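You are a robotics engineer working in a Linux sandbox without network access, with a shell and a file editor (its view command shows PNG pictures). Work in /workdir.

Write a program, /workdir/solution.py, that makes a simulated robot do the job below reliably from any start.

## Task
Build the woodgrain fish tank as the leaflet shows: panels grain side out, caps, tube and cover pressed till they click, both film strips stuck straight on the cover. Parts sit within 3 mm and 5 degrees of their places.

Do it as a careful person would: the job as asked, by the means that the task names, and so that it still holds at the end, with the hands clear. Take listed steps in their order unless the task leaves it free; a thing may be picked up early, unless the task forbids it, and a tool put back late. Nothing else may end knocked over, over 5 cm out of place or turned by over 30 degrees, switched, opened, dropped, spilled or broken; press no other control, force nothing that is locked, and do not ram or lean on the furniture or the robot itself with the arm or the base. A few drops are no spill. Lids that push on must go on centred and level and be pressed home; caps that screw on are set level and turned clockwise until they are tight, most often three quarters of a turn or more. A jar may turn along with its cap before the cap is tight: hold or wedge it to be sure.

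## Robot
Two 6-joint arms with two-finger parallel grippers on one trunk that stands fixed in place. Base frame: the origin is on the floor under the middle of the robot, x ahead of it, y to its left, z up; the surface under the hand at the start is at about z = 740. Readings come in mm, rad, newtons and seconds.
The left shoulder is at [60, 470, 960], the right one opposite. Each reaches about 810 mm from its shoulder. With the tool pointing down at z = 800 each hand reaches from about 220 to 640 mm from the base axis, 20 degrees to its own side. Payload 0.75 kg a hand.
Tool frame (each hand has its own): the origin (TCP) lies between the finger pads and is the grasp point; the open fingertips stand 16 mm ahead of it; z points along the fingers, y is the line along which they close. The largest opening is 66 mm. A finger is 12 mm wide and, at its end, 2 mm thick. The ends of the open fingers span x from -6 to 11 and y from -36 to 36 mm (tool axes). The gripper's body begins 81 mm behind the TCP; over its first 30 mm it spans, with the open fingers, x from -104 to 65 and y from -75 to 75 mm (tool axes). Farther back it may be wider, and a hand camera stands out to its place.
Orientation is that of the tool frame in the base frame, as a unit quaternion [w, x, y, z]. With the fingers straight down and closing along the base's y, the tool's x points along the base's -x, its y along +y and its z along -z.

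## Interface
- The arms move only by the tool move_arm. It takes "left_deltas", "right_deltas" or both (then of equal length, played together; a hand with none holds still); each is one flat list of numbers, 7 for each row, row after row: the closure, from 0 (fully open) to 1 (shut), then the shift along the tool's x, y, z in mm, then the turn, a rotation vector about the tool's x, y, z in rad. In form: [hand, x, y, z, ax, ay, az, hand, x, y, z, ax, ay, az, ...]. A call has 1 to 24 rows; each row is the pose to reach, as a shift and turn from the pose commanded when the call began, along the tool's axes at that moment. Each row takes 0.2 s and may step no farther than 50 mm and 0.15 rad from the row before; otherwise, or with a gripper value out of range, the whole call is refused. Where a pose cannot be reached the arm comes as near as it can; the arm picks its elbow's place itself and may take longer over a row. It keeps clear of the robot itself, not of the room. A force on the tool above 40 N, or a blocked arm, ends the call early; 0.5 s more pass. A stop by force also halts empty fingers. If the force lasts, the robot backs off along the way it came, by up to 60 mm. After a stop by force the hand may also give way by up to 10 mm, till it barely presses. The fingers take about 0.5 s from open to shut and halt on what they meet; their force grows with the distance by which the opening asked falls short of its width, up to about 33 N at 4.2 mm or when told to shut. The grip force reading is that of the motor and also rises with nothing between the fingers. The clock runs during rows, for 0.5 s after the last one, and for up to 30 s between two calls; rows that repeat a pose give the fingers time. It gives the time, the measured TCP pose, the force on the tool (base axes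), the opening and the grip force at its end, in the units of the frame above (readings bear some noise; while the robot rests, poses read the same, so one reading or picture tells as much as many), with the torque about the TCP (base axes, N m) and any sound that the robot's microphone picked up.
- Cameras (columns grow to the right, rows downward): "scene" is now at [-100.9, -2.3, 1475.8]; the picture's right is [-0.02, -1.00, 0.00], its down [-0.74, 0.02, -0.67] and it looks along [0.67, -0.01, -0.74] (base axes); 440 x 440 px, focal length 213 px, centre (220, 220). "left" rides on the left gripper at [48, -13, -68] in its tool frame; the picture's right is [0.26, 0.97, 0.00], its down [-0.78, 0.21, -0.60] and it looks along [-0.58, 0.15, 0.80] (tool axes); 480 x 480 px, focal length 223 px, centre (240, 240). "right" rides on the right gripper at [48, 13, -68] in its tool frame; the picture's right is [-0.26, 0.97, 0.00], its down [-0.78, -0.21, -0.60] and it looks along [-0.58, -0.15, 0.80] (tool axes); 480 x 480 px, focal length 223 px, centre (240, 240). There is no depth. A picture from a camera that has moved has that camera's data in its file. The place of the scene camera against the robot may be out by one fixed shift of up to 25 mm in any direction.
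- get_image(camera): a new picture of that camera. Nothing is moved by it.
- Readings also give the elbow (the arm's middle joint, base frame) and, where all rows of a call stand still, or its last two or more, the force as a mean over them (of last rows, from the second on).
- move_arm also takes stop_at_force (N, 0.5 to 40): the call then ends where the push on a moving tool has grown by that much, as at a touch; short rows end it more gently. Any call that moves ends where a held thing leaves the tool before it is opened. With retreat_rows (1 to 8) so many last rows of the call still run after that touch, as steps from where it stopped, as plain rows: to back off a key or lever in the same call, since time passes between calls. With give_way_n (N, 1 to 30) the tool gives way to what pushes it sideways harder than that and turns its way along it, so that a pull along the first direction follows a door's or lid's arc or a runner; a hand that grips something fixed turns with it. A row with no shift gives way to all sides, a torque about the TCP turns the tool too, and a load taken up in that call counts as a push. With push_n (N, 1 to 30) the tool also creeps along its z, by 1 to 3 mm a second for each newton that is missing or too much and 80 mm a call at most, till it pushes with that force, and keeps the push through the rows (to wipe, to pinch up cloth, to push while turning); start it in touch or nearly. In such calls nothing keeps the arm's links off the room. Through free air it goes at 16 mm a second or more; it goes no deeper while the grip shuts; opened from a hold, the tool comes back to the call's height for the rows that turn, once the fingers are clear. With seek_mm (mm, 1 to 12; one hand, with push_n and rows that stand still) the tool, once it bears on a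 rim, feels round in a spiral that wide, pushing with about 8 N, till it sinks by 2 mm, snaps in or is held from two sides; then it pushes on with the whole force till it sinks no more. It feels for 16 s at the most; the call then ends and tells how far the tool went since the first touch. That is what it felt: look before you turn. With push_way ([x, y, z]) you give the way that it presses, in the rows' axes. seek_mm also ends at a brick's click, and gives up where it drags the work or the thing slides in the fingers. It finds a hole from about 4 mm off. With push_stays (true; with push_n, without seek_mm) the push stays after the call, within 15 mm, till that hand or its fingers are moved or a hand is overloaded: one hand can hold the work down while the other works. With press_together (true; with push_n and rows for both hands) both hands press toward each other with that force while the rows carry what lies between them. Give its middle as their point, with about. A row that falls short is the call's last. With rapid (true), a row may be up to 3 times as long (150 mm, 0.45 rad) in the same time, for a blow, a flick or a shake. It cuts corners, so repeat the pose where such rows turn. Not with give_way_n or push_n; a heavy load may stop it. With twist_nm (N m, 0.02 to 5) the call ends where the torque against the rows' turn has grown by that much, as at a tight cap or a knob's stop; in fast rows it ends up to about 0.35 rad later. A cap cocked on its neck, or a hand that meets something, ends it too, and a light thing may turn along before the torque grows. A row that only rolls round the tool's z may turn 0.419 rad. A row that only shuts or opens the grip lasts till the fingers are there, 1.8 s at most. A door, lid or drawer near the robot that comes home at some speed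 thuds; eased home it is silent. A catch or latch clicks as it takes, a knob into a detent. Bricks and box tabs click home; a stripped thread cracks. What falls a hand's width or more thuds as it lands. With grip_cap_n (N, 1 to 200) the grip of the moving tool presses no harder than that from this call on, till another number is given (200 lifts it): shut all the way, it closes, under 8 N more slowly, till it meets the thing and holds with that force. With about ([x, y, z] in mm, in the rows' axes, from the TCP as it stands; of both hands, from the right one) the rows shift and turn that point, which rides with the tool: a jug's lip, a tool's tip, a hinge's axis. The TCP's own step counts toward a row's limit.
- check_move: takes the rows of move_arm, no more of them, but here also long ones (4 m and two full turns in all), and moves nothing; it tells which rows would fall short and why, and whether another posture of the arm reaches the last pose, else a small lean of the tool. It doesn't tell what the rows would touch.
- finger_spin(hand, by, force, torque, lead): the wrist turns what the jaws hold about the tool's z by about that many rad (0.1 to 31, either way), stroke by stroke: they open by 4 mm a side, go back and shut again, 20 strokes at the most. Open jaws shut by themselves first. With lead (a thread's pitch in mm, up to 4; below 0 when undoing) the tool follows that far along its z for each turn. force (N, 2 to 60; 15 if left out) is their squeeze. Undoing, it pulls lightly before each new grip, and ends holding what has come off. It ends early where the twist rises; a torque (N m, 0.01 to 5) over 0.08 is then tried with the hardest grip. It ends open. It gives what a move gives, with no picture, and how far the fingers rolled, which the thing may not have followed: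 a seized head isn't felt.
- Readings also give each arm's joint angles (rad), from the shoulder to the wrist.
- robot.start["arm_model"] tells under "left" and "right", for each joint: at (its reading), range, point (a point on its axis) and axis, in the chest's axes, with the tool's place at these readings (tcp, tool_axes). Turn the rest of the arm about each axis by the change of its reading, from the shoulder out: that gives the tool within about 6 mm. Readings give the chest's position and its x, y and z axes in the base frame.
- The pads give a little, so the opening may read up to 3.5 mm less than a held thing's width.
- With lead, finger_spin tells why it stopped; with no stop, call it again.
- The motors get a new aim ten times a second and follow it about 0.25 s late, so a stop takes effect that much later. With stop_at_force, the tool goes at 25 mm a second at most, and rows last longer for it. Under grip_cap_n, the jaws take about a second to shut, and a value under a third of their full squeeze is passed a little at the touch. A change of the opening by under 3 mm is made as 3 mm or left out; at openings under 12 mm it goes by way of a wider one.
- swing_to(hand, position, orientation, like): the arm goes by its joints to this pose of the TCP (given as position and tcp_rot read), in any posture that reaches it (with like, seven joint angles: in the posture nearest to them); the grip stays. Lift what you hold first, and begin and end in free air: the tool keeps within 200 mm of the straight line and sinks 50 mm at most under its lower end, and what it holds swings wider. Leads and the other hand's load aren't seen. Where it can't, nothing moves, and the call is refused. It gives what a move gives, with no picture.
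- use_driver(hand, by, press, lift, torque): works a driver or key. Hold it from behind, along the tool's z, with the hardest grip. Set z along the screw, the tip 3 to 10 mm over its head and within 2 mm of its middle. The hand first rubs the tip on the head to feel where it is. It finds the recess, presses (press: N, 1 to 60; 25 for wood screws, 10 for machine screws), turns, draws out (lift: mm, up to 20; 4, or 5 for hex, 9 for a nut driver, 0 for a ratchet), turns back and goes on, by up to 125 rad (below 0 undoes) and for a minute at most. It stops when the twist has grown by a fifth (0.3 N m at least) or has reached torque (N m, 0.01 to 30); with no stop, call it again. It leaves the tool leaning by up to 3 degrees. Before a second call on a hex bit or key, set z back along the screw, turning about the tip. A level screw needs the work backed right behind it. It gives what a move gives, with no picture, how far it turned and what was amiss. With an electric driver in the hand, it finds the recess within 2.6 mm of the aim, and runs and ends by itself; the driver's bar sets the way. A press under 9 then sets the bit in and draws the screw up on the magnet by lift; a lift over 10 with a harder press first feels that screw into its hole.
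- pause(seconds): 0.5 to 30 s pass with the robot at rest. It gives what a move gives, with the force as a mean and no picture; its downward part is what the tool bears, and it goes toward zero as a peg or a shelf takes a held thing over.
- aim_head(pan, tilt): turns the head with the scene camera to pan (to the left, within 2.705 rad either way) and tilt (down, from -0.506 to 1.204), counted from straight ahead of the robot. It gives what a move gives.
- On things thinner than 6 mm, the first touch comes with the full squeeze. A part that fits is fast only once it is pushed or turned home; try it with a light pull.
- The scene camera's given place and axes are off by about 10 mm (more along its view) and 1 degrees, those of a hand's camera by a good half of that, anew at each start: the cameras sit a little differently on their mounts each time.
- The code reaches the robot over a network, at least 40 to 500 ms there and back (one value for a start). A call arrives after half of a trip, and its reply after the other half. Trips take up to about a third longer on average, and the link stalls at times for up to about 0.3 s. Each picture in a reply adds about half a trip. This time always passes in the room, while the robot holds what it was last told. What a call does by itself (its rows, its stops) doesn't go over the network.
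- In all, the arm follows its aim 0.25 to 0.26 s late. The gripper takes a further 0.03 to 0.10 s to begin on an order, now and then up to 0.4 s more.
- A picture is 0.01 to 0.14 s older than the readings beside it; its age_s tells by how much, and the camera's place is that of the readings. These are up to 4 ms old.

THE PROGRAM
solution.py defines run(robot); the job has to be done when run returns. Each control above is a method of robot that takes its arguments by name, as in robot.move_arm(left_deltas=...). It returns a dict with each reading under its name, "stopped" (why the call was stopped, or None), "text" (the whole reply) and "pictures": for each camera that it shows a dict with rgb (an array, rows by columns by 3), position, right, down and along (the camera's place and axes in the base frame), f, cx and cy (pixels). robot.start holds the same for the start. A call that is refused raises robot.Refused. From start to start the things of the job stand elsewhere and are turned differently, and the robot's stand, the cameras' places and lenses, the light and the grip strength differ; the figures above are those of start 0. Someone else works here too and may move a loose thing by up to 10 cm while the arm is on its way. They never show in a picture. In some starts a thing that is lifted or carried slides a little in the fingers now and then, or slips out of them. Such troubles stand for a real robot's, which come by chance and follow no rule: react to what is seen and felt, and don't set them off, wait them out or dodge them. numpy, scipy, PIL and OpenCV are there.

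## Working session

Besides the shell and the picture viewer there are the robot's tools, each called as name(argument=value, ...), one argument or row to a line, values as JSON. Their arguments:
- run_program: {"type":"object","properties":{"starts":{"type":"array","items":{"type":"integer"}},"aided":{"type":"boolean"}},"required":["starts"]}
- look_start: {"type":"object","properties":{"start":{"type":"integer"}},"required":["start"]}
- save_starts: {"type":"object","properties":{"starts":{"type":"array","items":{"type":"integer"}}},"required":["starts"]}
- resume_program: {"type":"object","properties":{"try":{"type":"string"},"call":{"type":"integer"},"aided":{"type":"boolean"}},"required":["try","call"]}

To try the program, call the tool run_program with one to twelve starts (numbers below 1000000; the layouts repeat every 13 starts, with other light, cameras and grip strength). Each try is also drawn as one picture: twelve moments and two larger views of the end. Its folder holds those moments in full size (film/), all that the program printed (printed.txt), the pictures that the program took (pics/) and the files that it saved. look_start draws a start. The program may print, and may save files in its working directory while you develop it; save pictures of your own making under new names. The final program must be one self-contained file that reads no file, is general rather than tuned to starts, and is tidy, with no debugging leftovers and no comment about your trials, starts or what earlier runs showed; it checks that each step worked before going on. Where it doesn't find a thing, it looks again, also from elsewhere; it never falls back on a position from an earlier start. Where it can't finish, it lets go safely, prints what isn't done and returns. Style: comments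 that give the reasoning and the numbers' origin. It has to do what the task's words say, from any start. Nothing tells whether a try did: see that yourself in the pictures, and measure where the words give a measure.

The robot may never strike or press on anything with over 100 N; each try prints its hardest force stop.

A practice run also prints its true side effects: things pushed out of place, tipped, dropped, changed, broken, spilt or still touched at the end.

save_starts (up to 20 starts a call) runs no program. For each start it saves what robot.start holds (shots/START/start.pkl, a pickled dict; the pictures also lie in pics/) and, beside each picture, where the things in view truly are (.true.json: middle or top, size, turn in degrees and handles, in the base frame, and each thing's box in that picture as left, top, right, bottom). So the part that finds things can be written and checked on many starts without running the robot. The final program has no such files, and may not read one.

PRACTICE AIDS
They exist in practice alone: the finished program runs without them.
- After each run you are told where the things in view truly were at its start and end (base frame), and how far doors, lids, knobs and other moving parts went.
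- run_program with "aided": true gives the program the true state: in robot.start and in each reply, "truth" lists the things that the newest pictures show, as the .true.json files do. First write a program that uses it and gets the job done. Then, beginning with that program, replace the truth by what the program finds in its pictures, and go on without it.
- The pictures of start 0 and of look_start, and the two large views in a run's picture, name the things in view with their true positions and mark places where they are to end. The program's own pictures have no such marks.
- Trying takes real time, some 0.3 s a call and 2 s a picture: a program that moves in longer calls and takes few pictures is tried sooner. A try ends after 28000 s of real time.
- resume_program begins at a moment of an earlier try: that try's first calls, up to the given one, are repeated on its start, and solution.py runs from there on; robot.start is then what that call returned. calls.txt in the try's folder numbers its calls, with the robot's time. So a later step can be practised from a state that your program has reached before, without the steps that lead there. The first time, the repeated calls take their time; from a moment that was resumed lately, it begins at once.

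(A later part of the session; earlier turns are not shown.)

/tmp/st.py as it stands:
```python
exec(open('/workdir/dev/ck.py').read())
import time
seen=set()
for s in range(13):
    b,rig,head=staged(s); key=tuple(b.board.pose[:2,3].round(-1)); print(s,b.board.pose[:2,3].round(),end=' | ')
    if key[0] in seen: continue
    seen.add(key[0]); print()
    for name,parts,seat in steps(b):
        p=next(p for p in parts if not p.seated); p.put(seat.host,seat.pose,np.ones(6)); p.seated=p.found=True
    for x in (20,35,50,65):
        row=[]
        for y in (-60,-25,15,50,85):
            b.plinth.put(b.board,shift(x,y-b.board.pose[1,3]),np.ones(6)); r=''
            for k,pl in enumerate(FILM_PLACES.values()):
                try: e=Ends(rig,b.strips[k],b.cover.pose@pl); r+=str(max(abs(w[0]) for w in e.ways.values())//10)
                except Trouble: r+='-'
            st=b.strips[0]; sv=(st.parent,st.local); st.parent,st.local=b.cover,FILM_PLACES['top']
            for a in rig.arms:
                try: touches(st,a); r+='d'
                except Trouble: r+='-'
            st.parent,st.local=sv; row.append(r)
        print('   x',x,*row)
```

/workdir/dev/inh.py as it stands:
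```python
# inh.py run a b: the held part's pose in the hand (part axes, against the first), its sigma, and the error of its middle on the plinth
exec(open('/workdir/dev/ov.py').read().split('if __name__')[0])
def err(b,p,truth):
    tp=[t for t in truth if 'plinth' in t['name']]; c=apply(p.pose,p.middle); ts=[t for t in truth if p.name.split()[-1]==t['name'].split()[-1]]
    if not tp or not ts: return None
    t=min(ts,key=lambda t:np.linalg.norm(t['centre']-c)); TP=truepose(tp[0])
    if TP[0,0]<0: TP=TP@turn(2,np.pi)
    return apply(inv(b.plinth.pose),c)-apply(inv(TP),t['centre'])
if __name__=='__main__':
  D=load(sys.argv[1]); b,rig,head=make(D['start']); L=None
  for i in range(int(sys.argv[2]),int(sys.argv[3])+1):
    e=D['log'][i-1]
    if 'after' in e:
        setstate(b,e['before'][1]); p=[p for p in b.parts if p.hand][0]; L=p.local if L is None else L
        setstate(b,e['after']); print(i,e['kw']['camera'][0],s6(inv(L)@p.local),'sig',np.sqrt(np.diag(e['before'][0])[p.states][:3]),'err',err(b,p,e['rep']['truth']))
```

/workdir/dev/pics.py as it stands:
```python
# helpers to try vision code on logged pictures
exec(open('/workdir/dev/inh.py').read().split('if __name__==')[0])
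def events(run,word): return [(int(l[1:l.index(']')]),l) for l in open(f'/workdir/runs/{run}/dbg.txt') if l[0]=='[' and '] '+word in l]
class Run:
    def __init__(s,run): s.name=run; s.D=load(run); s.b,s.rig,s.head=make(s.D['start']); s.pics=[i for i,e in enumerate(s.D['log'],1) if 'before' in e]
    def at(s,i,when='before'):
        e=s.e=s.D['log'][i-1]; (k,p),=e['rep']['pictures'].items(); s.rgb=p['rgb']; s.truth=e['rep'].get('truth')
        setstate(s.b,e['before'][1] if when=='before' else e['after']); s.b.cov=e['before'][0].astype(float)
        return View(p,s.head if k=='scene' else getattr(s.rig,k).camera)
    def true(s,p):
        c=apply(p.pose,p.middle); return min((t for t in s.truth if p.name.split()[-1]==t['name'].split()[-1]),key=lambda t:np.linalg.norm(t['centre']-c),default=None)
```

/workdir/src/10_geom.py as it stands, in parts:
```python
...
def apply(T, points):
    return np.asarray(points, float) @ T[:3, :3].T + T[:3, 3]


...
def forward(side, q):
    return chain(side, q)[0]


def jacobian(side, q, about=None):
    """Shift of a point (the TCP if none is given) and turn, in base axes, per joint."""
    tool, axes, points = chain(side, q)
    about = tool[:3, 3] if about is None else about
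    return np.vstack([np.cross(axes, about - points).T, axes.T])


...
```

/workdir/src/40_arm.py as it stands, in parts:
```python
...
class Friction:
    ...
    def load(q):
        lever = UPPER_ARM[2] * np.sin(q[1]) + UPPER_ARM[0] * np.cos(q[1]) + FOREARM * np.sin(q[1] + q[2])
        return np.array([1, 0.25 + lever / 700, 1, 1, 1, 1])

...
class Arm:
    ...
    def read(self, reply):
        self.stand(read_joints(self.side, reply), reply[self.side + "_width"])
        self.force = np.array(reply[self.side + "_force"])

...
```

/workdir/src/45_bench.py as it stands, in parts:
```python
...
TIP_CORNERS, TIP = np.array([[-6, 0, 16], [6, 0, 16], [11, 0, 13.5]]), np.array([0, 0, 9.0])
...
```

```bash
cd /workdir; cat src/30_vision.py; cat dev/log.py
```

```text
# ----------------------------------------------------------------------------
# One Kalman filter holds all that is uncertain: the errors of the arms'
# readings, the cameras' mounts and the pose of each thing on what carries it.
# Pictures update it through the things' edges. So whatever one picture shows
# together is known well against each other, whatever the readings' errors are.
# ----------------------------------------------------------------------------

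class Node:
    """A frame that rides on its parent, with six states for the error of its pose."""

    size, found = 6, True

    def __init__(self, world, name, parent=None, local=np.eye(4), pieces=()):
        self.world, self.name, self.parent, self.pieces = world, name, parent, list(pieces)
        self.local = local.copy()
        self.states = world.enrol(self)

    @property
    def pose(self):
        return self.local if self.parent is None else self.parent.pose @ self.local

    def gain(self):
        """The frame's twist in the base for a change of each state."""
        G = np.zeros((6, len(self.world.cov))) if self.parent is None else self.parent.gain()
        G[:, self.states] = adjoint(self.pose)[:, :self.size]
        return G

    def nudge(self, change):
        self.local = self.local @ twist(change)

    def doubt(self, sigmas, about=np.eye(4)):
        """It may have moved by about so much (mm and degrees, in a frame on it)."""
        root = adjoint(about) * sigmas * [1, 1, 1, DEG, DEG, DEG]
        self.world.cov[self.states, self.states] += root @ root.T

    def put(self, parent, local, sigmas, about=np.eye(4)):
        """Starts anew from a pose on a parent."""
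        self.parent, self.local = parent, local.copy()
        self.world.cov[self.states, :] = self.world.cov[:, self.states] = 0
        self.doubt(sigmas, about)

    def hand_to(self, parent):
        """Changes the carrier, keeping the pose and all that is known of it."""
        F = np.eye(len(self.world.cov))
        F[self.states] = np.linalg.solve(adjoint(self.pose), self.gain() - parent.gain())
        self.parent, self.local = parent, inv(parent.pose) @ self.pose
        self.world.cov = F @ self.world.cov @ F.T

    @property
    def hand(self):
        """The tool that carries it, if any."""
        return self if isinstance(self, Tool) else self.parent and self.parent.hand

    def rides_on(self, other):
        return self is other or (self.parent is not None and self.parent.rides_on(other))


class Fixture(Node):
    """A frame whose pose on its parent is known exactly."""

    size = 0

    def nudge(self, change):
        pass


class Tool(Node):
    """The true tool frame: the read joint angles plus errors in three groups.

    Six fixed offsets, four sags in proportion to the weight's lever about a
    joint, and six loose angles (play, load) that are renewed as the arm moves.
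    The offsets' 0.04 rad each add up to the 2 to 6 degrees that the robot is said to be off."""

    size = 16
    LOOSE = np.array([1.5, 1.5, 2.5, 3, 3, 3.5]) * 1e-3

    def __init__(self, world, side):
        stand = Node(world, side + " shoulder", None, shift(*shoulder(side)))
        stand.doubt([2, 2, 2, 0.4, 0.4, 0])
        super().__init__(world, side + " hand", stand)
        self.side, self.joints, self.local = side, np.zeros(6), np.zeros(self.size)
        self.weights = self.basis(self.joints)
        world.cov[self.states, self.states] = np.diag(np.r_[np.full(6, 0.04), np.full(4, 0.01), self.LOOSE] ** 2)

    def basis(self, q):
        levers = -jacobian(self.side, q, apply(forward(self.side, q), [0, 0, -110]))[2]
        return np.hstack([np.eye(6), np.diag(levers / [1, 500, 300, 100, 100, 1])[:, 1:5], np.eye(6)])

    @property
    def origin(self):
        return self.parent.pose @ shift(*-shoulder(self.side))

    @property
    def angles(self):
        return self.joints + self.weights @ self.local

    @property
    def pose(self):
        return self.origin @ forward(self.side, self.angles)

    def gain(self):
        G = self.parent.gain()
        G[:, self.states] = jacobian(self.side, self.angles, np.zeros(3)) @ self.weights
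        return G

    def nudge(self, change):
        self.local = self.local + change

    def loosen(self, share):
        """Lets so much of what is known of each loose angle lapse."""
        loose = np.arange(self.states.stop - 6, self.states.stop)
        keep = np.sqrt(1 - np.clip(share, 0, 1)) * np.ones(6)
        cov = self.world.cov
        cov[loose, :] *= keep[:, None]
        cov[:, loose] *= keep
        cov[loose, loose] += (1 - keep ** 2) * self.LOOSE ** 2
        self.local = self.local * np.r_[np.ones(self.size - 6), keep]

    def moved_to(self, q):
        self.loosen(1 - np.exp(-np.abs(q - self.joints).max() / 0.3))
        self.joints, self.weights = q, self.basis(q)


class View:
    """A picture and the camera's node."""

    def __init__(self, picture, camera):
        self.camera, self.f = camera, picture["f"]
        self.centre = np.array([picture["cx"], picture["cy"]]) - 0.5
        self.image = cv2.GaussianBlur(picture["rgb"].astype(np.float32), (0, 0), 0.6)
        self.size = len(self.image)
        self.hands = None  # for a view that is kept: the hands' pieces, where they were in it

    def pixels(self, points):
        """Pixels of points given in the camera's frame."""
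        return points[..., :2] / np.maximum(points[..., 2:], 1e-3) * self.f + self.centre

    def rays(self, pixels):
        flat = (pixels - self.centre) / self.f
        return np.concatenate([flat, np.ones_like(flat[..., :1])], -1)

    def inside(self, pixels, border=3):
        return ((pixels > border) & (pixels < self.size - 1 - border)).all(-1)

    def colours(self, pixels):
        grid = pixels.astype(np.float32)
        return cv2.remap(self.image, grid[..., 0], grid[..., 1], cv2.INTER_LINEAR, borderMode=cv2.BORDER_REPLICATE)


# Log RGB to brightness and two hues. The hues weigh more, as shadows leave them alone.
OPPONENT = np.array([[1 / 3, 1 / 3, 1 / 3], [2.5, -2.5, 0], [0.75, 0.75, -1.5]])


def tone(rgb):
    return np.log(np.asarray(rgb, np.float32) + 12) @ OPPONENT.T


TONES = tone([rgb for rgb, _ in COLOURS.values()])
SPREADS = np.array([spread for _, spread in COLOURS.values()])


def cast(view, placed, pixels):
    """Depth and colour of the first piece on the ray of each pixel."""
    rays = view.rays(pixels)
    depth, colour = np.full(len(rays), np.inf), np.full(len(rays), COLOUR["unknown"])
    for piece, T in placed:
        corners = apply(T, piece.points)
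        if piece.glass or corners[:, 2].max() < 5:
            continue
        near = np.arange(len(rays))
        if corners[:, 2].min() > 5:
            spots = view.pixels(corners)
            (left, top), (right, bottom) = spots.min(0), spots.max(0)
            u, v = pixels.T
            near = np.flatnonzero((u >= left) & (u <= right) & (v >= top) & (v <= bottom))
        if not len(near):
            continue
        normals = piece.normals @ T[:3, :3].T
        slope = rays[near] @ normals.T + 1e-12
        reach = (normals @ T[:3, 3] - piece.offsets) / slope
        entries = np.where(slope < 0, reach, -np.inf)
        enter, leave = entries.max(1), np.where(slope > 0, reach, np.inf).min(1)
        hit = (enter < leave) & (enter > 0) & (enter < depth[near])
        depth[near[hit]] = enter[hit]
        colour[near[hit]] = piece.colours[entries[hit].argmax(1)]
    return depth, colour


class Marks:
    """Points on the edges that a view should show, with the change of tone across each."""

    def __init__(self, view, bodies, others, spacing):
        to_camera = inv(view.camera.pose)
        frames = {body: to_camera @ body.pose for body in [*bodies, *others]}
        ends, owner = [np.zeros((0, 2, 3))], [np.zeros(0, int)]
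        for i, body in enumerate(bodies):
            eye = inv(frames[body])[:3, 3]
            for piece in body.pieces:
                front = (piece.normals @ eye + piece.offsets > 0)[piece.faces]
                shown = front.any(1) if piece.creases else front[:, 0] != front[:, 1]
                ends.append(apply(frames[body], piece.ends[shown]))
                owner.append(np.full(shown.sum(), i))
        ends, owner = np.concatenate(ends), np.concatenate(owner)

        # Walk along the edges in fine steps and keep a point every `spacing` pixels.
        way = ends[:, 1] - ends[:, 0]
        counts = np.ceil(np.linalg.norm(way, axis=1) / 0.6).astype(int)
        edge = np.repeat(np.arange(len(ends)), counts)
        step = way[edge] / counts[edge, None]
        points = ends[edge, 0] + step * (np.arange(len(edge)) - (np.cumsum(counts) - counts)[edge] + 0.5)[:, None]
        pixels = view.pixels(points)
        along = view.pixels(points + step) - pixels
        length = np.linalg.norm(along, axis=1) * (view.inside(pixels) & (points[:, 2] > 15))
        keep = np.flatnonzero(np.diff(np.cumsum(length) // spacing, prepend=0))
        points, pixels, along, owner = points[keep], pixels[keep], unit(along[keep]), owner[edge[keep]]
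        across = along[:, ::-1] * [1, -1]

        # An edge counts where nothing hides it and no second one, nearly as strong, runs right beside it.
        probes = pixels + np.array([-1.6, -0.15, 0, 0.15, 1.6])[:, None, None] * across
        placed = [(piece, T) for body, T in frames.items() for piece in body.pieces] + (view.hands or [])
        depth, colour = (a.reshape(5, -1) for a in cast(view, placed, probes.reshape(-1, 2)))
        steps = np.diff(TONES[colour[[0, 1, 3, 4]]], axis=0)
        before, here, after = np.linalg.norm(steps, axis=2)
        keep = ((depth[2] > points[:, 2] - 0.7) & (here > 0.35) & (np.maximum(before, after) < 0.55 * here)
                & (colour < COLOUR["print"]).all(0))
        self.view, self.bodies = view, bodies
        self.points, self.pixels, self.along, self.across, self.owner, self.change, distinct = (
            a[keep] for a in (points, pixels, along, across, owner, steps.sum(0), MATERIAL[colour[0]] != MATERIAL[colour[4]]))
        # Between two faces of one material, an edge may vanish with the light and a shadow pass for it.
        self.trust = np.where(distinct, 1, 0.25)
        self.sure = distinct & (np.linalg.norm(self.change * [0.4, 1, 1], axis=1) > 0.32)

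    def slopes(self):
        """Pixels across the edge for a change of each state."""
        camera = self.view.camera
        pose, (x, y, z) = camera.pose, self.points.T
        a, b = self.across.T
        push = np.stack([a, b, -(a * x + b * y) / z], 1) * (self.view.f / z)[:, None] @ pose[:3, :3].T
        wrench = np.hstack([push, np.cross(apply(pose, self.points), push)])
        base = camera.gain()
        H = np.zeros((len(wrench), base.shape[1]))
        for i, body in enumerate(self.bodies):
            H[self.owner == i] = wrench[self.owner == i] @ (body.gain() - base)
        return H

    def matches(self, reach):
        """For each pixel within `reach` across each edge: the exact place of a step
        of tone that peaks there, and how well (0 to 1) it suits the expected one."""
        steps = np.arange(-reach - 2, reach + 3)
        line = self.pixels[:, None] + steps[:, None] * self.across[:, None]
        rgb = sum(self.view.colours(line + k * self.along[:, None]) for k in (-1.3, 0, 1.3)) / 3
        way, size = unit(self.change), np.linalg.norm(self.change, axis=1)[:, None]
        level = (rgb * (way @ OPPONENT / (rgb.mean(1) + 12))[:, None]).sum(2)
        slope = level[:, 2:] - level[:, :-2]
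        before, here, after = slope[:, :-2], slope[:, 1:-1], slope[:, 2:]
        place = steps[2:-2] + 0.5 * (after - before) / np.maximum(2 * here - before - after, 1e-6)
        tones = tone(rgb)
        jump = tones[:, 4:] - tones[:, :-4]
        rise = (jump * way[:, None]).sum(2)
        likeness = rise / (np.linalg.norm(jump, axis=2) + 1e-6)
        quality = np.clip((rise - 0.1) / (0.35 * size + 1e-6), 0, 1) * np.clip((likeness - 0.3) / 0.4, 0, 1)
        peak = (here > before) & (here >= after) & (here > 0.03) & self.view.inside(line[:, 2:-2], 1)
        return np.where(peak, place, 0), quality * peak


class World:
    def __init__(self):
        self.nodes, self.cov = [], np.zeros((0, 0))
        self.random = np.random.default_rng(0)

    def enrol(self, node):
        self.nodes.append(node)
        self.cov = np.pad(self.cov, (0, node.size))
        return slice(len(self.cov) - node.size, len(self.cov))

    def save(self):
        return self.cov.copy(), [(node.parent, node.local) for node in self.nodes]

    def restore(self, saved):
        self.cov = saved[0].copy()
        for node, (parent, local) in zip(self.nodes, saved[1]):
            node.parent, node.local = parent, local

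    def nudge(self, change):
        for node in self.nodes:
            node.nudge(change[node.states])

    def solids(self):
        return [node for node in self.nodes if node.pieces and node.found]

    def marks(self, view, bodies, spacing=4.0):
        return Marks(view, bodies, [body for body in self.solids() if view.hands is None or not body.hand], spacing)

    def search(self, marks, moved):
        """The change of the states that lays most edges on suitable steps of tone.

        A cloud of guesses from the filter's own spread is drawn ever tighter round
        the best ones, on scores that are blurred ever less."""
        H = marks.slopes()
        values, vectors = np.linalg.eigh(self.cov)
        root = vectors * np.sqrt(np.maximum(values, 0))
        U, S, Vt = np.linalg.svd(H @ root, full_matrices=False)
        count = int(np.clip((S > np.sqrt(len(H))).sum(), 1, 8))
        U, S, Vt = U[:, :count], S[:count], Vt[:count]
        spread = S / np.sqrt(len(H))
        if np.linalg.norm(spread) < 1.2:
            return 0 * moved
        # The few edges that lie across the many count for more: they alone fix that direction.
        weights = marks.trust * (U ** 2).sum(1) ** 0.7
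        reach = int(np.clip(4 * np.linalg.norm(spread), 8, 60))
        quality, rows, before = marks.matches(reach)[1], np.arange(len(H)), (H @ moved) @ U / S
        guesses = self.random.normal(size=(1500, count)) * np.linspace(0, 1.3, 1500)[:, None]
        for blur in np.geomspace(max(spread[0] / 2.5, 1.5), 1.0, 7):
            ramp = np.arange(-int(2.5 * blur), int(2.5 * blur) + 1)
            scores = ndimage.grey_dilation(np.log(quality + 1e-4), structure=-0.5 * (ramp[None] / blur) ** 2)
            scores = np.pad(np.exp(scores), ((0, 0), (1, 1)))
            at = np.clip(np.rint(guesses @ (U * S).T).astype(int) + reach + 1, 0, 2 * reach + 2)
            total = scores[rows, at] @ weights / weights.sum() - 0.003 * ((guesses + before) ** 2).sum(1)
            best = guesses[np.argsort(-total)[:30]]
            jitter = self.random.normal(size=(600, count)) * np.minimum(blur / spread / np.sqrt(count), 0.6)
            guesses = np.vstack([best, np.tile(best, (20, 1)) + jitter])
        return root @ Vt.T @ best[0]

    def fit(self, view, bodies):
        """Updates the filter from the edges of these bodies. Gives each one's support:
        the share of its expected edge points that the picture shows, and their number."""
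        moved = np.zeros(len(self.cov))
        identity = np.eye(len(moved))
        information = 0 * identity
        # After a large step the marks lie beside other stretches of their edges, so the search is repeated.
        for _ in range(3):
            marks = self.marks(view, bodies, 6.0)
            if len(marks.owner) < 6:
                break
            change = self.search(marks, moved)
            small = np.abs(marks.slopes() @ change).max() < 5
            self.nudge(change)
            moved = moved + change
            if small:
                break
        for widths in ((3.0, 2.5, 2.0, 1.5), (1.5, 1.2, 1.0, 0.8), (0.8, 0.7)):
            marks = self.marks(view, bodies)
            if not len(marks.owner):
                return {body: (0.0, 0) for body in bodies}
            H = marks.slopes()
            place, quality = marks.matches(int(3 * widths[0]) + 1)
            change = 0 * moved
            for width in widths:
                miss = place - (H @ change)[:, None]
                pull = quality * np.exp(-0.5 * (miss / width) ** 2)
                total = pull.sum(1)
                # Errors along an edge go together, so a point counts as if it were
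                # 1.2 pixels off, not the 0.2 that its own noise would give.
                weight = marks.trust * total / (total + 0.2) / max(1.2, width) ** 2
                target = (pull * place).sum(1) / (total + 1e-9) + H @ moved
                information = H.T @ (H * weight[:, None])
                change = np.linalg.solve(identity + self.cov @ information, self.cov @ (H.T @ (weight * target))) - moved
            self.nudge(change)
            moved = moved + change
        cov = np.linalg.solve(identity + self.cov @ information, self.cov)
        self.cov = (cov + cov.T) / 2
        return self.support(view, bodies)

    def support(self, view, bodies, within=1.2):
        marks = self.marks(view, bodies, within / 0.3)
        if not len(marks.owner):
            return {body: (0.0, 0) for body in bodies}
        place, quality = marks.matches(int(within) + 1)
        found = ((np.abs(place) < within) & (quality > 0.3)).any(1)
        counts = np.bincount(marks.owner, marks.sure, len(bodies))
        shares = np.bincount(marks.owner, found & marks.sure, len(bodies)) / np.maximum(counts, 1)
        return {body: (shares[i], counts[i]) for i, body in enumerate(bodies)}


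# ---- development only ----
import pickle, time, traceback, sys
np.set_printoptions(precision=1, suppress=True, linewidth=200)
LOG=[]; OUT=open('dbg.txt','w')
def dbg(*a): print(f'[{len(LOG)}]',*a,file=OUT,flush=True)
def s6(T): return untwist(T)*[1,1,1,1/DEG,1/DEG,1/DEG]
class Spy:
    def __init__(s,r): s.r=r; s.start=r.start; s.Refused=r.Refused; s.truth=r.start.get('truth'); s.t=0
    def __getattr__(s,n):
        def f(**kw):
            t=time.time(); rep=getattr(s.r,n)(**kw); s.t+=time.time()-t
            if rep.get('truth'): s.truth=rep['truth']
            LOG.append(dict(name=n,kw=kw,rep=dict(rep)))
            extra=[l for l in rep['text'].split('\n') if l and not l.startswith(('clock','left_','right_','chest','head pan','left joints','right joints','stops so far','stopped'))]
            if n!='get_image' and (extra or rep.get('stopped')): dbg('  >>',rep.get('stopped'),'|',' / '.join(extra)[:300])
            return rep
        return f
def note(**kw): LOG[-1].update(kw)
def snapshot(w): return [(w.nodes.index(n.parent) if n.parent else None,n.local.copy(),getattr(n,'joints',None),n.found) for n in w.nodes]
_fit=World.fit
def fit(w,view,bodies,*a,**k):
    e=view.entry if view.hands is None else None
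    if e is not None and 'before' not in e: e['before']=(w.cov.astype(np.float32),snapshot(w))
    s=_fit(w,view,bodies,*a,**k)
    if e is not None: e['after']=snapshot(w)
    return s
World.fit=fit
_vi=View.__init__
def vi(v,*a): _vi(v,*a); v.entry=LOG[-1] if LOG and LOG[-1]['name']=='get_image' else None
View.__init__=vi
_look=Scout.look
def look(s,camera,*a,**k):
    v=_look(s,camera,*a,**k); v.entry['after']=snapshot(s.bench); sh,n=tally(v.supports.values())
    dbg(f'  look {camera.name[0]} {sh:.2f}/{n:.0f}',*[f"{b.name}{'*' if b.hand else ''}{'' if b.found else '(LOST)'} {x[0]:.2f}/{x[1]:.0f}" for b,x in v.supports.items() if (x[1]>7 and x[0]<.7) or not b.found or (b.hand and b.name!='finger')])
    return v
Scout.look=look
def traced(cls,name,fmt=None):
    f=getattr(cls,name) if cls else globals()[name]
    def g(*a,**k):
        if not fmt: dbg(name,*[getattr(x,'name',None) or x.side for x in a if isinstance(x,(Node,Arm))]); return f(*a,**k)
        t=time.time(); r=f(*a,**k); dbg(name,fmt(r,*a),f'{time.time()-t:.0f}s' if time.time()-t>2 else ''); return r
    setattr(cls,name,g) if cls else globals().__setitem__(name,g)
traced(None,'find',lambda r,p,s:f'{p.name} {p.found} {s6(p.local).round()}')
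traced(None,'plan_route',lambda r,p,*a:p.name+' '+' + '.join(f'{l.arm.side} {l.cost:.1f} at {l.grasp.pose[:3,3].round()} dir {l.grasp.pose[:3,2]} to {l.goal[:3,3].round()}' for l in r or []))
for _n in ('search','pick','slide','hand_over','set_down','insert'): traced(Builder,_n)
traced(None,'height',lambda r,p,s:f'{r:.1f} at {s6(inv(s.host.pose@s.pose)@p.pose)} +-{uncertainty(p,s.host,p.world.cov):.1f}')
traced(Builder,'push',lambda r,s,a,f,*m:f'{f} tip {apply(a.tool.pose,TIP)} force {a.force}')
traced(Finisher,'see_strip',lambda r,h,s,*a:f'{r} {min((s6(inv(p)@s.local) for p in FILM_PLACES.values()),key=np.linalg.norm)}')
traced(Ends,'__init__',lambda r,e,*a:list(e.ways.values()))
traced(Ends,'move',lambda r,e,f,s,*a:f'{s[-1]} {s6(inv(f[-1])@e.between())} {e.rig.left.force} {e.rig.right.force} {[(*map(int,t["centre"]),t["tilt"]) for t in e.rig.robot.truth or [] if "strip" in t["name"]]}')
traced(Finisher,'dab')
_ins=Builder.insert
def ins(s,a,seat): p=a.held; _ins(s,a,seat); dbg('SEATED',s6(inv(seat.host.pose@seat.pose)@p.pose))
Builder.insert=ins
_cm=Rig.command
def cm(s,tracks,**k): r=_cm(s,tracks,**k); note(aims={a.side:(a.aim,a.tool.joints) for a in tracks}); return r
Rig.command=cm
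traced(Builder,'clasp',lambda r,s,a,p,g:f'{r} width {a.width} off {s6(p.local@g.pose)}')
_tr=Trouble.__init__
def tr(s,*a): _tr(s,*a); dbg('TROUBLE',*a)
Trouble.__init__=tr
def checkpoint(h,**more):
    w=h.bench; ix=lambda n: None if n is None else w.nodes.index(n)
    pickle.dump(dict(start=h.first,cov=w.cov,snap=snapshot(w),seated=[p.seated for p in w.parts],more=more,
        arms=[(a.aim,a.opening,ix(a.held),a.grasp and tuple(a.grasp),a.friction.state,a.friction.cov) for a in h.rig.arms]),open(f'ck{len(LOG)}.pkl','wb')); dbg('checkpoint')
def builder(robot,cls=None):
    """a new one, or after resume_program the one of the checkpoint named in dev/resume.txt"""
    cls=cls or Builder
    if robot.start['clock']==0: h=cls(robot); h.first=dict(robot.start); h.more={}; return h
    import glob
    now=robot.start
    Cs={f:pickle.load(open('/workdir/runs/'+f,'rb')) for f in open('/workdir/dev/resume.txt').read().split()[::-1]}
    f=min(Cs,key=lambda f:max(np.abs(q-read_joints(s,now)).max() for s,q in zip(SIDE,[x[2] for x in Cs[f]['snap'] if x[2] is not None]))); C=Cs[f]
    robot.start=C['start']; h=cls(robot); h.first=C['start']; w=h.bench; w.cov=C['cov']; h.more=C['more']
    LOG.extend(dict(name='old',rep={}) for _ in range(int(f.split('ck')[-1][:-4])))
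    for n,(par,loc,q,found) in zip(w.nodes,C['snap']):
        n.parent=None if par is None else w.nodes[par]; n.local=loc; n.found=found
        if q is not None: n.joints=q; n.weights=n.basis(q)
    for p,s in zip(w.parts,C['seated']): p.seated=s
    for a,(a.aim,a.opening,held,g,a.friction.state,a.friction.cov) in zip(h.rig.arms,C['arms']): a.held=None if held is None else w.nodes[held]; a.grasp=g and Grasp(*g)
    h.rig.take(now); return h
def spied(f):
    def run(robot):
        r=Spy(robot); t=time.time()
        try: f(r)
        except Exception: print(traceback.format_exc()[-120:]); dbg(traceback.format_exc())
        finally:
            pickle.dump(dict(start=dict(r.start),log=LOG),open('log.pkl','wb'))
            print('calls',len(LOG),'pics',sum(l['name']=='get_image' for l in LOG),'real',round(time.time()-t),'in calls',round(r.t))
    return run
```

```bash
cd /workdir; python3 dev/st.py 027; cat dev/d.sh dev/ck.py; cat dev/resume.txt | tail -3
```

```text
2 | cap@237:7p,2,1p | !no clear way@459
7 | cap@180:7p,2,2p | cap@209:8p,3,3p | lost cap@235 | cap@272:9p,9p,3,3p | hood@328:4p,3,3p,5,2p,3,2p,3,3 | >> 7 (right hand): the held thing left the tool; the commanded@401 | !stopped on the way@401 | !no room for a hand at the film str@506
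45 | long@61:26p,5,5,26p,6,6,28p,3,3 | lost panel@132 | cap@208:8p,2,2p | cap@298:8p,8p,2,2p | lost strip@470 | nostrip@470 | !the film strip has slipped out@470 | >> 7 (right hand): the arm was blocked; the commanded pose is @473 | !stopped on the way@473 | >> 6 (left hand): the held thing left the tool; the commanded @474 | !stopped on the way@474
46 | cap@242:8p,2,2p,5p | !the cap won't go home@303 | !the cap has turned in the fingers@312 | !no place to set down the cap@341
47 | !no clear way@7 | lost panel@121 | !the short panel won't go home@198 | cap@227:8p,2,2p | cap@317:8p,3,3p | hood@373:3p,2,3p,3,3p,2,3,3p,2,3 | !the hood won't go home@405 | hood@406:3p,3,3,4p,4p,4p,3,3,4p,3p,3p | !the hood won't go home@443 | hood@444:4p,3p,3p,3p,3p,3,3,3p,2,2p | !the hood won't go home@484 | hood@485:2p,6,4p,2,2p,7,2p,4 | !the hood won't go home@517
48 | long@76:40,28p,0,0 | cap@287:8p,8p,2,1p | !missed the cover@396
49 | cap@180:9p,9p,2,2p | cap@272:8p,2,2p | cover@385:2p,3p,3p,2 | !the cover won't go home@425 | !no hand can take it there@426 | !no place to set down the cover@427
50 | !no clear way@85 | lost strip@182 | cap@223:9p,8p,2,2p | cap@289:10p,10p,9p,9p,2,2p | hood@366:2p,3,2p,4,3p,2,2p,4 | !the hood won't go home@398 | lost strip@499
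51 | !the long panel has turned in the f@82 | long@105:31p,5,5,27p,2,2 | cap@242:9p,8p,2,2p | cap@274:10p,9p,9p,9p,9p,2,2p | >> 3 (right hand): the held thing left the tool; the commanded@330 | !the cap has turned in the fingers@334 | cap@392:22p,21p,22p,21p,20p,20,20,21p,21p,21 | !the cap won't go home@444 | cap@462:23p,24p,21p,20p,21p,20,20,20p,19p,20 | !the cap won't go home@515 | !the cap has turned in the fingers@540 | !no place to set down the cap@592
#!/bin/bash
# d.sh run [first call] [last call]: the debug log, shortened
awk -v a=${2:-0} -v b=${3:-99999} '/^\[/{n=substr($1,2)+0} n>=a && n<=b' /workdir/runs/$1/dbg.txt | grep -v '^ \|checkpoint\|^$' | sed 's/finger\* [0-9./]* \?//g; s/  */ /g' | cut -c1-190
# offline: h=at('018_start7/ck393.pkl')
exec(open('/workdir/dev/fake.py').read())
np.set_printoptions(precision=1,suppress=True,linewidth=200)
class NoRobot:
    Refused=KeyError
def at(f,cls=None):
    C=pickle.load(open('/workdir/runs/'+f,'rb')); r=NoRobot(); r.start=C['start']; h=(cls or Finisher)(r); w=h.bench; w.cov=C['cov']; h.more=C['more']
    for n,(par,loc,q,found) in zip(w.nodes,C['snap']):
        n.parent=None if par is None else w.nodes[par]; n.local=loc; n.found=found
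        if q is not None: n.joints=q; n.weights=n.basis(q)
    for p,s in zip(w.parts,C['seated']): p.seated=s
    for a,(a.aim,a.opening,held,g,a.friction.state,a.friction.cov) in zip(h.rig.arms,C['arms']): a.held=None if held is None else w.nodes[held]; a.grasp=g and Grasp(*g)
    return h
def hits(b,arm,pose,opening,skip=()):
    q=arm.solve(pose); P,M=arm.cloud(q,opening); out=[f'{float(arm.strain(q)):.1f}']
    for nd in b.solids():
        if not nd.hand and nd not in skip:
            R=Room([(pc,nd.pose) for pc in nd.pieces])
            if not R.admits(pose,P,M): out.append((nd.name,next(p.round().astype(int).tolist() for p,m in zip(P,M) if not R.admits(pose,[p],m))))
    return out
018_start7/ck393.pkl
021_start7/ck428.pkl
```

```bash
cd /workdir; cat dev/hs.py | head -30; python3 dev/hs.py 027_start47 365 405; echo; python3 dev/hs.py 027_start49 380 425
```

```text
# hs.py run a b: each height estimate beside the true pose of part and host
exec(open('/workdir/dev/pics.py').read())
R=Run(sys.argv[1]); b=R.b
for i,l in events(R.name,''):
    if not int(sys.argv[2])<=i<=int(sys.argv[3]): continue
    if '] height' in l and i in R.pics:
        R.at(i,'after'); p=[p for p in b.parts if p.hand][0]; host={'hood':b.tank,'cover':b.hood,'tube':b.hood}.get(p.name,b.plinth); t,h=R.true(p),R.true(host)
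        print(' '.join(l.split()),'| true',*[f"{np.array(x['centre']).astype(int)} {x['yaw']:.0f} t{x['tilt']} err {apply(q.pose,q.middle)-x['centre']}" for x,q in ((t,p),(h,host)) if x])
    elif '] push' in l or 'TROUBLE' in l or '>>' in l: print(' '.join(l.split())[:100])
[383] height 2.8 at [-0.4 -0.4 1.8 -0.5 0.1 0.1] +-0.9 | true [509  11 887] -90 t0 err [-8.2 -0.5  2.1] [509  11 817] -90 t0 err [-7.9  0.3 -0.3]
[384] push 4 tip [470.7 11. 894. ] force [-4.8 -3.9 6.3] 6s
[385] push 6 tip [470.8 11.1 894. ] force [ 0.5 -1.3 10.8] 2s
[386] height 2.6 at [-0.3 -0.7 1.7 -0.5 0. -0. ] +-0.7 | true [509  11 887] -90 t0 err [-8.1 -0.6  1.9] [509  11 817] -90 t0 err [-7.8  0.3 -0.3]
[387] push 3 tip [470.7 11.2 893.9] force [-2.3 -1.2 8.3] 3s
[388] push 0 tip [470.6 11. 894.2] force [-1. -0.5 -2. ] 2s
[389] height 2.7 at [-0.4 -0.5 2. -0.4 0. 0.1] +-0.8 | true [509  11 888] -90 t0 err [-8.2 -0.6  1.2] [509  11 817] -90 t0 err [-7.9  0.2 -0.3]
[394] height 2.8 at [ 0.5 -0.5 2. -0.5 0. -0.4] +-0.7 | true [510  11 887] -91 t0 err [-8.2 -0.4  2.2] [509  11 817] -90 t0 err [-7.8  0.6 -0.3]
[395] push 4 tip [471.4 11.5 893.9] force [-3.9 -3.8 6.7] 6s
[396] push 6 tip [471.4 11.6 893.8] force [ 2.6 2.3 11.7] 2s
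[397] height 2.9 at [ 0.3 -0.7 2. -0.5 -0. -0.4] +-0.8 | true [509  11 887] -91 t0 err [-7.5 -0.6  2.2] [509  11 817] -90 t0 err [-7.8  0.5 -0.3]
[402] height 2.9 at [-0.4 0.3 1.9 -0.5 -0.1 -0.2] +-0.8 | true [509  12 887] -90 t0 err [-8.3 -0.2  2.2] [509  11 817] -90 t0 err [-8.   1.  -0.3]
[403] push 4 tip [470.3 12.7 893.8] force [-0.6 -0.2 7.3] 6s
[404] push 6 tip [470.3 12.8 893.8] force [ 4.6 2.7 12.1] 2s
[405] height 2.7 at [-0.6 0.4 1.9 -0.5 -0. -0. ] +-0.8 | true [508  12 887] -90 t0 err [-7.6 -0.3  2.1] [509  11 817] -90 t0 err [-8.1  0.9 -0.3]
[405] TROUBLE the hood won't go home

[394] height 2.5 at [-0.5 0.9 2.1 -0.2 -0.1 -0.2] +-0.9 | true [488  12 899] -89 t1 err [-0.4  3.2  1.5] [458  14 887] -89 t0 err [0.1 0.  2.8]
[395] push 3 tip [487.4 12.5 896.5] force [3.7 1.3 8.1] 3s
[396] push 8 tip [487.3 12.1 896.4] force [ 2.7 2.2 12.2] 3s
[397] push 12 tip [487.2 12. 896.4] force [ 6. 4.6 17.2] 3s
[398] push 16 tip [487.2 12. 896.4] force [ 6.8 5.7 18.3] 3s
[399] push 20 tip [487. 11.9 896.3] force [ 3.6 4.4 19.6] 3s
[400] push 24 tip [486.8 11.6 896.3] force [ 3.2 3.2 22.3] 3s
[401] push 28 tip [486. 10.9 895.7] force [ 5.1 5.1 24.2] 3s
[402] push 32 tip [486.1 10.3 895. ] force [11.6 9.5 28.6] 3s
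[403] push 0 tip [486.1 10.3 895.2] force [ 0.3 0.3 -0.8] 3s
[408] height 2.7 at [-0.3 0.4 1.8 -0.6 0. -0.1] +-0.9 | true [488  11 899] -89 t1 err [-0.6  3.4  1.1] [457  14 887] -89 t0 err [ 0.7 -0.5  2.8]
[409] push 3 tip [487.1 11.1 894.4] force [ 5.2 3.4 11.6] 3s
[410] push 8 tip [487. 11. 894.4] force [ 5.1 3.8 11.9] 2s
[411] push 12 tip [486.9 10.9 894.4] force [ 3.7 3.3 14.5] 3s
[412] push 16 tip [486.7 10.6 894.3] force [ 7. 6.5 18. ] 3s
[413] push 20 tip [486.9 10.4 894.3] force [ 5.6 5. 19. ] 3s
[414] push 24 tip [486.7 10.1 894.3] force [ 9.5 8.3 23.1] 3s
[415] push 28 tip [486.6 10. 894.3] force [ 9.5 10. 26.8] 3s
[416] push 32 tip [486.1 9.6 893.9] force [ 9.7 9.6 29.2] 3s
[417] push 0 tip [485.9 9.5 893.8] force [-1.8 -1.4 -1.5] 3s
[422] height 3.3 at [-0.1 0.2 2.5 -0.5 -0. -0.4] +-0.9 | true [488  10 899] -89 t1 err [-1.1  3.2  1.7] [457  13 887] -89 t0 err [-0.  -0.4  2.7]
[423] push 4 tip [486.5 9.6 894.2] force [-2.5 -2.8 6.1] 7s
[424] push 6 tip [486.3 9.5 894.2] force [-0.4 -0.2 7.8] 2s
[425] height 3.0 at [-0.9 -0. 2. -0.5 0.2 -0.1] +-0.9 | true [487   9 898] -89 t2 err [-0.6  3.8  2.2] [457  13 887] -89 t0 err [ 0.2 -0.6  2.7]
[425] TROUBLE the cover won't go home
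```

```bash
cd /workdir; python3 dev/hs.py 027_start46 236 312; echo; python3 dev/hs.py 027_start51 300 336; cat dev/pr.py; python3 dev/pr.py 027 | head -12
```

```text
[252] height 7.9 at [ 2. 2.4 7.9 0.6 -0. -0.2] +-1.1 | true [394 138 815] 95 t2 err [ 1.5  0.9 -0.4] [461  31 777] -89 t0 err [ 1.6 -0.1  0.3]
[253] push 4 tip [390.7 133.3 811.8] force [-3.1 -5.1 3.4] 7s
[254] push 6 tip [390.6 133.1 811.7] force [-0.8 -0.9 7.8] 3s
[255] height 2.1 at [-0.3 -0.5 1.9 -1.6 0.5 -0.9] +-1.4 | true [389 133 809] 95 t4 err [ 1.7  0.5 -0.4] [460  28 777] -88 t0 err [2.  0.4 0.4]
[256] push 3 tip [389.7 132.6 811.4] force [0.5 4.1 4.4] 3s
[257] push 8 tip [389.6 132.5 811.3] force [2.1 6.6 9.6] 2s
[258] push 12 tip [389.6 132.4 811.1] force [ 1.1 1.6 11.3] 3s
[259] push 16 tip [389.5 132.2 810.9] force [ 4.8 8.6 13.5] 2s
[260] push 20 tip [389.2 132. 810.9] force [ 8.6 15.2 14.9] 2s
[261] push 24 tip [389. 131.6 810.6] force [ 5. 9.4 18.3] 3s
[262] push 28 tip [387.7 128.6 806.7] force [ 2.8 6.8 21.5] 3s
[263] push 32 tip [387.5 128.4 806.7] force [ 7.6 14.7 26.2] 4s
[264] push 0 tip [387.2 128.6 806.9] force [-0.3 -0.4 -0.3] 4s
[269] height 4.6 at [ 1.7 0.6 4.5 0.1 0. -0.3] +-1.4 | true [390 133 815] 87 t4 err [ 0.8 -1.1 -3.7] [459  27 777] -88 t0 err [2.1 0.1 0.5]
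[270] push 3 tip [390.1 130.8 813.1] force [0.9 0.9 6.5] 2s
[271] push 8 tip [390.2 130.7 813.1] force [ 0.8 3.2 12.3] 2s
[272] push 12 tip [390.1 130.5 813. ] force [ 1.5 1.7 14.4] 2s
[273] push 16 tip [389.8 129.6 813.1] force [ 1.9 3.3 15.8] 2s
[274] push 20 tip [389.3 128.7 812.8] force [ 2.4 4.6 18.7]
[275] push 24 tip [386.2 125.8 807.7] force [ 3. 7.7 15. ]
[276] push 28 tip [386.1 125.5 807.4] force [ 6.7 12.9 22.5] 2s
[277] push 32 tip [385.8 125.2 807.3] force [ 6.3 14.1 24.4] 2s
[278] push 0 tip [385.8 125.2 807.8] force [-0.6 -1.7 0. ] 2s
[283] height 6.2 at [ 2.5 -0.9 6.1 0.4 -0.2 -0.4] +-1.6 | true [390 131 817] 88 t30 err [ 0.8 -1.6 -3.7] [459  26 777] -88 t0 err [1.8 0.5 0.7]
[284] push 4 tip [389.6 129. 813.1] force [-3.3 -5.6 6.1] 5s
[285] push 6 tip [389.6 128.9 813.1] force [-0.8 0.6 9.9]
[286] push 4 tip [390.1 130. 812.7] force [-3.8 -7.1 6.2] 5s
[287] push 6 tip [390.2 130. 812.7] force [0.6 1. 9.5]
[288] push 4 tip [390.6 131.2 812.9] force [-4. -8.8 8.4] 6s
[289] push 6 tip [390.6 131.3 812.9] force [-1.3 -2.3 9.2] 2s
[290] push 4 tip [390.4 131.7 812.9] force [-1.8 -3.2 7.1] 6s
[291] push 6 tip [390.5 131.6 812.9] force [0.7 1.1 9.7] 2s
[292] push 4 tip [389.5 131.3 807.3] force [-4.5 -8.6 5. ] 8s
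[293] push 6 tip [389.6 131.3 807.3] force [ 0. 1.4 10.9] 3s
[294] height 2.4 at [ 5.1 8.6 2.2 -1.3 0.3 -1.8] +-1.8 | true [389 133 811] 88 t28 err [ 1.  -1.5 -1.6] [456  21 777] -86 t0 err [2.6 0.6 0.7]
[295] push 3 tip [389.7 131.1 807.5] force [1.1 2.2 7.3] 4s
[296] push 8 tip [389.7 131. 807.4] force [ 2.4 4.4 11.5] 3s
[297] push 12 tip [389.7 130.9 807.5] force [ 0.3 2.4 10.1] 3s
[298] push 16 tip [389.7 130.8 807.5] force [ 2.2 3.5 11.8] 3s
[299] push 20 tip [389.8 130.6 807.3] force [ 5.9 13.3 16.7] 4s
[300] push 24 tip [389.8 130.5 807.2] force [ 5.2 9.8 18.8] 5s
[301] push 28 tip [389.8 130.3 807.2] force [ 3.9 10.9 20.3] 5s
[302] push 32 tip [389.7 130.2 807.2] force [ 6.6 14.8 22.5] 5s
[303] push 0 tip [389.4 130.4 807.4] force [ 0.4 0.2 -0.5] 5s
[303] TROUBLE the cap won't go home
[312] TROUBLE the cap has turned in the fingers

[322] height 1.1 at [-0.1 0.7 1.1 0. -0.2 0.1] +-0.8 | true [434 105 808] -127 t0 err [-2.1  0.7  0.6] [505   0 777] -88 t0 err [-1.3  0.8  0.7]
[323] push 3 tip [431.2 105.1 813. ] force [6.3 9. 6.8] 3s
[324] push 8 tip [430.7 104.5 813.3] force [ 7.5 10.4 8.5] 2s
[325] push 12 tip [430.5 104.2 813.2] force [ 8.9 11.3 10.2] 3s
[326] push 16 tip [429.6 103.4 812.8] force [ 9.4 14.5 11.5] 3s
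[327] push 20 tip [428.5 102.6 811.7] force [ 5.5 9.1 15.7] 3s
[328] push 24 tip [428.1 102.3 811.6] force [10.5 14. 17.8] 3s
[329] push 28 tip [427. 100.9 810. ] force [ 9.3 11.5 20.7] 3s
[330] >> stopped in row 3 (right hand): the held thing left the tool; the commanded pose is now the 
[330] push 32 tip [426.2 92.9 801.7] force [-2.3 -2.7 2.1] 4s
[331] push 0 tip [426.4 93. 802.2] force [ 2.3 2.5 -2. ] 3s
[334] TROUBLE the cap has turned in the fingers
import sys,glob,re,numpy as np
for f in sum((sorted(glob.glob(f'/workdir/runs/{a}*/dbg.txt')) for a in sys.argv[1:]),[]):
    out=[]; P=[]
    for l in open(f):
        w=l.split()
        if len(w)<3: continue
        if w[1]=='plan_route': name=w[2]; P=[]
        if w[1]=='push':
            if w[2]=='3': P=[]
            P.append([float(x) for x in re.findall(r'-?\d+\.?\d*',l)[1:8]])
        if ('heard: snap' in l or (w[1]=='push' and w[2]=='0' and P[-2][0]==32)):
            Q=P if 'snap' in l else P[:-1]; d=np.subtract(Q[-1],Q[0]) if Q else np.zeros(4)
            out.append(f"{name[:2]}{'' if 'snap' in l else 'X'}{Q[-1][0]+4 if Q else 0:.0f}({-d[3]:.0f},{np.hypot(*d[1:3]):.0f})")
    print(re.search(r'start(\d+)',f)[1],*out)
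2 ca12(0,0) ca16(1,0) ca12(0,0) ca12(0,0) tu12(0,0) co20(0,0)
45 ca20(0,0) ca24(0,1) ca20(0,0) ca16(0,0) tu0(-0,0) co7(-0,0)
46 ca16(0,1) ca20(0,0) caX36(5,5) caX36(6,7) caX36(0,1)
47 ca12(0,0) ca24(0,0) ca20(1,1) ca12(0,0)
48 ca24(1,1) ca16(0,0) ca12(0,0) ca16(0,0) tu0(-0,0) co12(0,1)
49 ca12(-0,0) ca24(0,0) ca24(1,2) ca24(0,0) tu7(-0,0) coX36(2,3) coX36(0,2)
50 ca16(-0,0) ca20(0,1) ca20(0,0) ca8(6,5) tu20(0,0) co12(0,0)
51 ca20(0,1) ca10(0,2) caX36(11,13)
7 ca16(0,0) ca20(0,1) ca12(0,0) ca12(0,0) tu12(-0,0) co20(-0,1)
```

```bash
cd /workdir; cat dev/pics.py | head -50; sed -n 1,200p src/10_geom.py | grep -n "^def \|^[A-Z]" ; ls runs | tail -20; df -h . | tail -1
```

```text
# helpers to try vision code on logged pictures
exec(open('/workdir/dev/inh.py').read().split('if __name__==')[0])
def events(run,word): return [(int(l[1:l.index(']')]),l) for l in open(f'/workdir/runs/{run}/dbg.txt') if l[0]=='[' and '] '+word in l]
class Run:
    def __init__(s,run): s.name=run; s.D=load(run); s.b,s.rig,s.head=make(s.D['start']); s.pics=[i for i,e in enumerate(s.D['log'],1) if 'before' in e]
    def at(s,i,when='before'):
        e=s.e=s.D['log'][i-1]; (k,p),=e['rep']['pictures'].items(); s.rgb=p['rgb']; s.truth=e['rep'].get('truth')
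        setstate(s.b,e['before'][1] if when=='before' else e['after']); s.b.cov=e['before'][0].astype(float)
        return View(p,s.head if k=='scene' else getattr(s.rig,k).camera)
    def true(s,p):
        c=apply(p.pose,p.middle); return min((t for t in s.truth if p.name.split()[-1]==t['name'].split()[-1]),key=lambda t:np.linalg.norm(t['centre']-c),default=None)
14:DEG = np.pi / 180
15:EX, EY, EZ = np.eye(3)
22:def unit(v):
27:def shift(x=0.0, y=0.0, z=0.0):
33:def turn(axis, angle):
43:def inv(T):
50:def apply(T, points):
54:def twist(v):
60:def untwist(T):
64:def adjoint(T):
72:def yaw_of(T):
76:def flattened(T):
86:SIDE = {"left": 1, "right": -1}
87:UPPER_ARM = np.array([59.55, 0.0, 300.0])
88:FOREARM, HAND = 300.0, 199.75
91:def shoulder(side):
95:def chain(side, q):
107:def forward(side, q):
111:def jacobian(side, q, about=None):
118:def inverse(side, T):
137:def read_joints(side, reply):
017_start2
017_start7
018_start2
018_start7
025_start7
026_start39
026_start40
026_start41
026_start42
026_start43
026_start44
027_start2
027_start45
027_start46
027_start47
027_start48
027_start49
027_start50
027_start51
027_start7
/dev/vda        252G  6.8G   75G   9% /
```

```bash
cd /workdir; cat > /tmp/pj.py <<'E'
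exec(open('/workdir/dev/pics.py').read())
np.set_printoptions(precision=2,suppress=True,linewidth=200)
for run,a,b in (('027_start46',256,264),('027_start51',323,331)):
    D=load(run)
    for i in range(a,b+1):
        e=D['log'][i-1]
        if 'aims' not in e: continue
        (side,(aim,q)),=e['aims'].items(); r=e['rep']
        F=np.array(r[side+'_force']); M=np.array(r[side+'_ft_torque'])
        J=jacobian(side,q,forward(side,q)[:3,3]); tau=-(F@J[:3]/1000+M@J[3:])
        Jt=jacobian(side,q,apply(forward(side,q),TIP))
        print(i,'lag mrad',((aim-q)*1000).round(1),'tau',tau,'M',M)
    print('per N',-Jt[2]/1000,'q',q)
E
python3 /tmp/pj.py
```

```text
256 lag mrad [-1.9 -4.4  7.2  0.4 -3.8  1.8] tau [-1.07  3.46  2.72 -0.21  1.06 -0.01] M [-0.04  0.05  0.  ]
257 lag mrad [-0.4  6.1  8.  -6.9 13.3  7.4] tau [-1.    7.47  5.67 -0.18  2.23  0.04] M [ 0.01 -0.02  0.04]
258 lag mrad [-1.3 13.5 13.7 -0.6 16.2  0.5] tau [0.12 8.18 5.29 0.02 1.92 0.04] M [ 0.21 -0.19  0.  ]
259 lag mrad [-1.5 21.4 17.6 -0.2 21.   1.2] tau [-0.03 10.84  8.35 -0.1   3.49  0.  ] M [ 0.28 -0.15  0.  ]
260 lag mrad [-1.8 30.1 20.8 -0.8 26.3 -0.1] tau [-0.03 12.71 10.81 -0.05  4.72  0.07] M [ 0.11 -0.12  0.04]
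261 lag mrad [-1.8 36.8 27.5  0.  26.9  0.2] tau [-0.18 14.34 10.62 -0.12  4.33  0.02] M [ 0.4  -0.25  0.  ]
262 lag mrad [-1.3 45.3 22.3 -1.2 30.1  9.5] tau [-0.66 15.85 10.81  0.04  4.01  0.19] M [ 0.18 -0.39  0.05]
263 lag mrad [-1.9 52.4 36.3 -1.3 35.6  6.5] tau [-0.43 20.36 15.21 -0.05  6.06  0.13] M [ 0.22 -0.33  0.02]
264 lag mrad [ -1.3 -32.7  -4.4  -2.3  -1.    1.4] tau [-0.06 -0.16 -0.14  0.02 -0.    0.03] M [ 0.09 -0.07  0.02]
per N [-0.    0.68  0.4  -0.01  0.12  0.  ] q [1.05 0.94 1.01 0.05 0.58 0.05]
323 lag mrad [ 0.9 -5.1  1.9  5.4 11.9 -6. ] tau [ 0.33  6.17  5.66  0.4   2.51 -0.  ] M [ 0.03 -0.04 -0.01]
324 lag mrad [ 1.4  7.6  2.8  7.6 20.6  1.2] tau [ 0.52  7.61  6.89  0.52  3.01 -0.  ] M [ 0.06 -0.09 -0.02]
325 lag mrad [ 1.  13.3 10.1 13.  24.  -9. ] tau [0.92 9.21 8.22 0.7  3.65 0.03] M [ 0.26 -0.23  0.05]
326 lag mrad [ 0.4 21.1 16.1 12.9 21.2 -7.1] tau [ 0.14 10.35  9.42  0.56  4.17 -0.05] M [ 0.16 -0.11 -0.04]
327 lag mrad [ 1.7 25.8 27.1  1.5 17.7  3.1] tau [-0.18 12.45  9.5   0.55  3.83 -0.02] M [ 0.32 -0.21  0.02]
328 lag mrad [ 2.3 34.4 31.5  4.1 25.7  3.4] tau [ 0.87 14.8  12.15  0.87  5.07  0.02] M [ 0.3  -0.23  0.05]
329 lag mrad [ 2.1 42.4 31.6  6.7 29.9  5.5] tau [ 1.1  16.44 12.63  0.91  5.03  0.  ] M [ 0.37 -0.27  0.04]
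330 lag mrad [0. 0. 0. 0. 0. 0.] tau [-0.35  0.9  -0.13 -0.03 -0.29  0.03] M [ 0.02 -0.02  0.03]
331 lag mrad [  0.5 -31.6   1.9   5.7  -2.3  -3.7] tau [ 0.35 -0.76  0.23  0.11  0.38  0.04] M [ 0.05 -0.07  0.04]
per N [-0.    0.67  0.39  0.02  0.11 -0.  ] q [ 1.04  0.93  1.04 -0.24  0.58  0.42]
```

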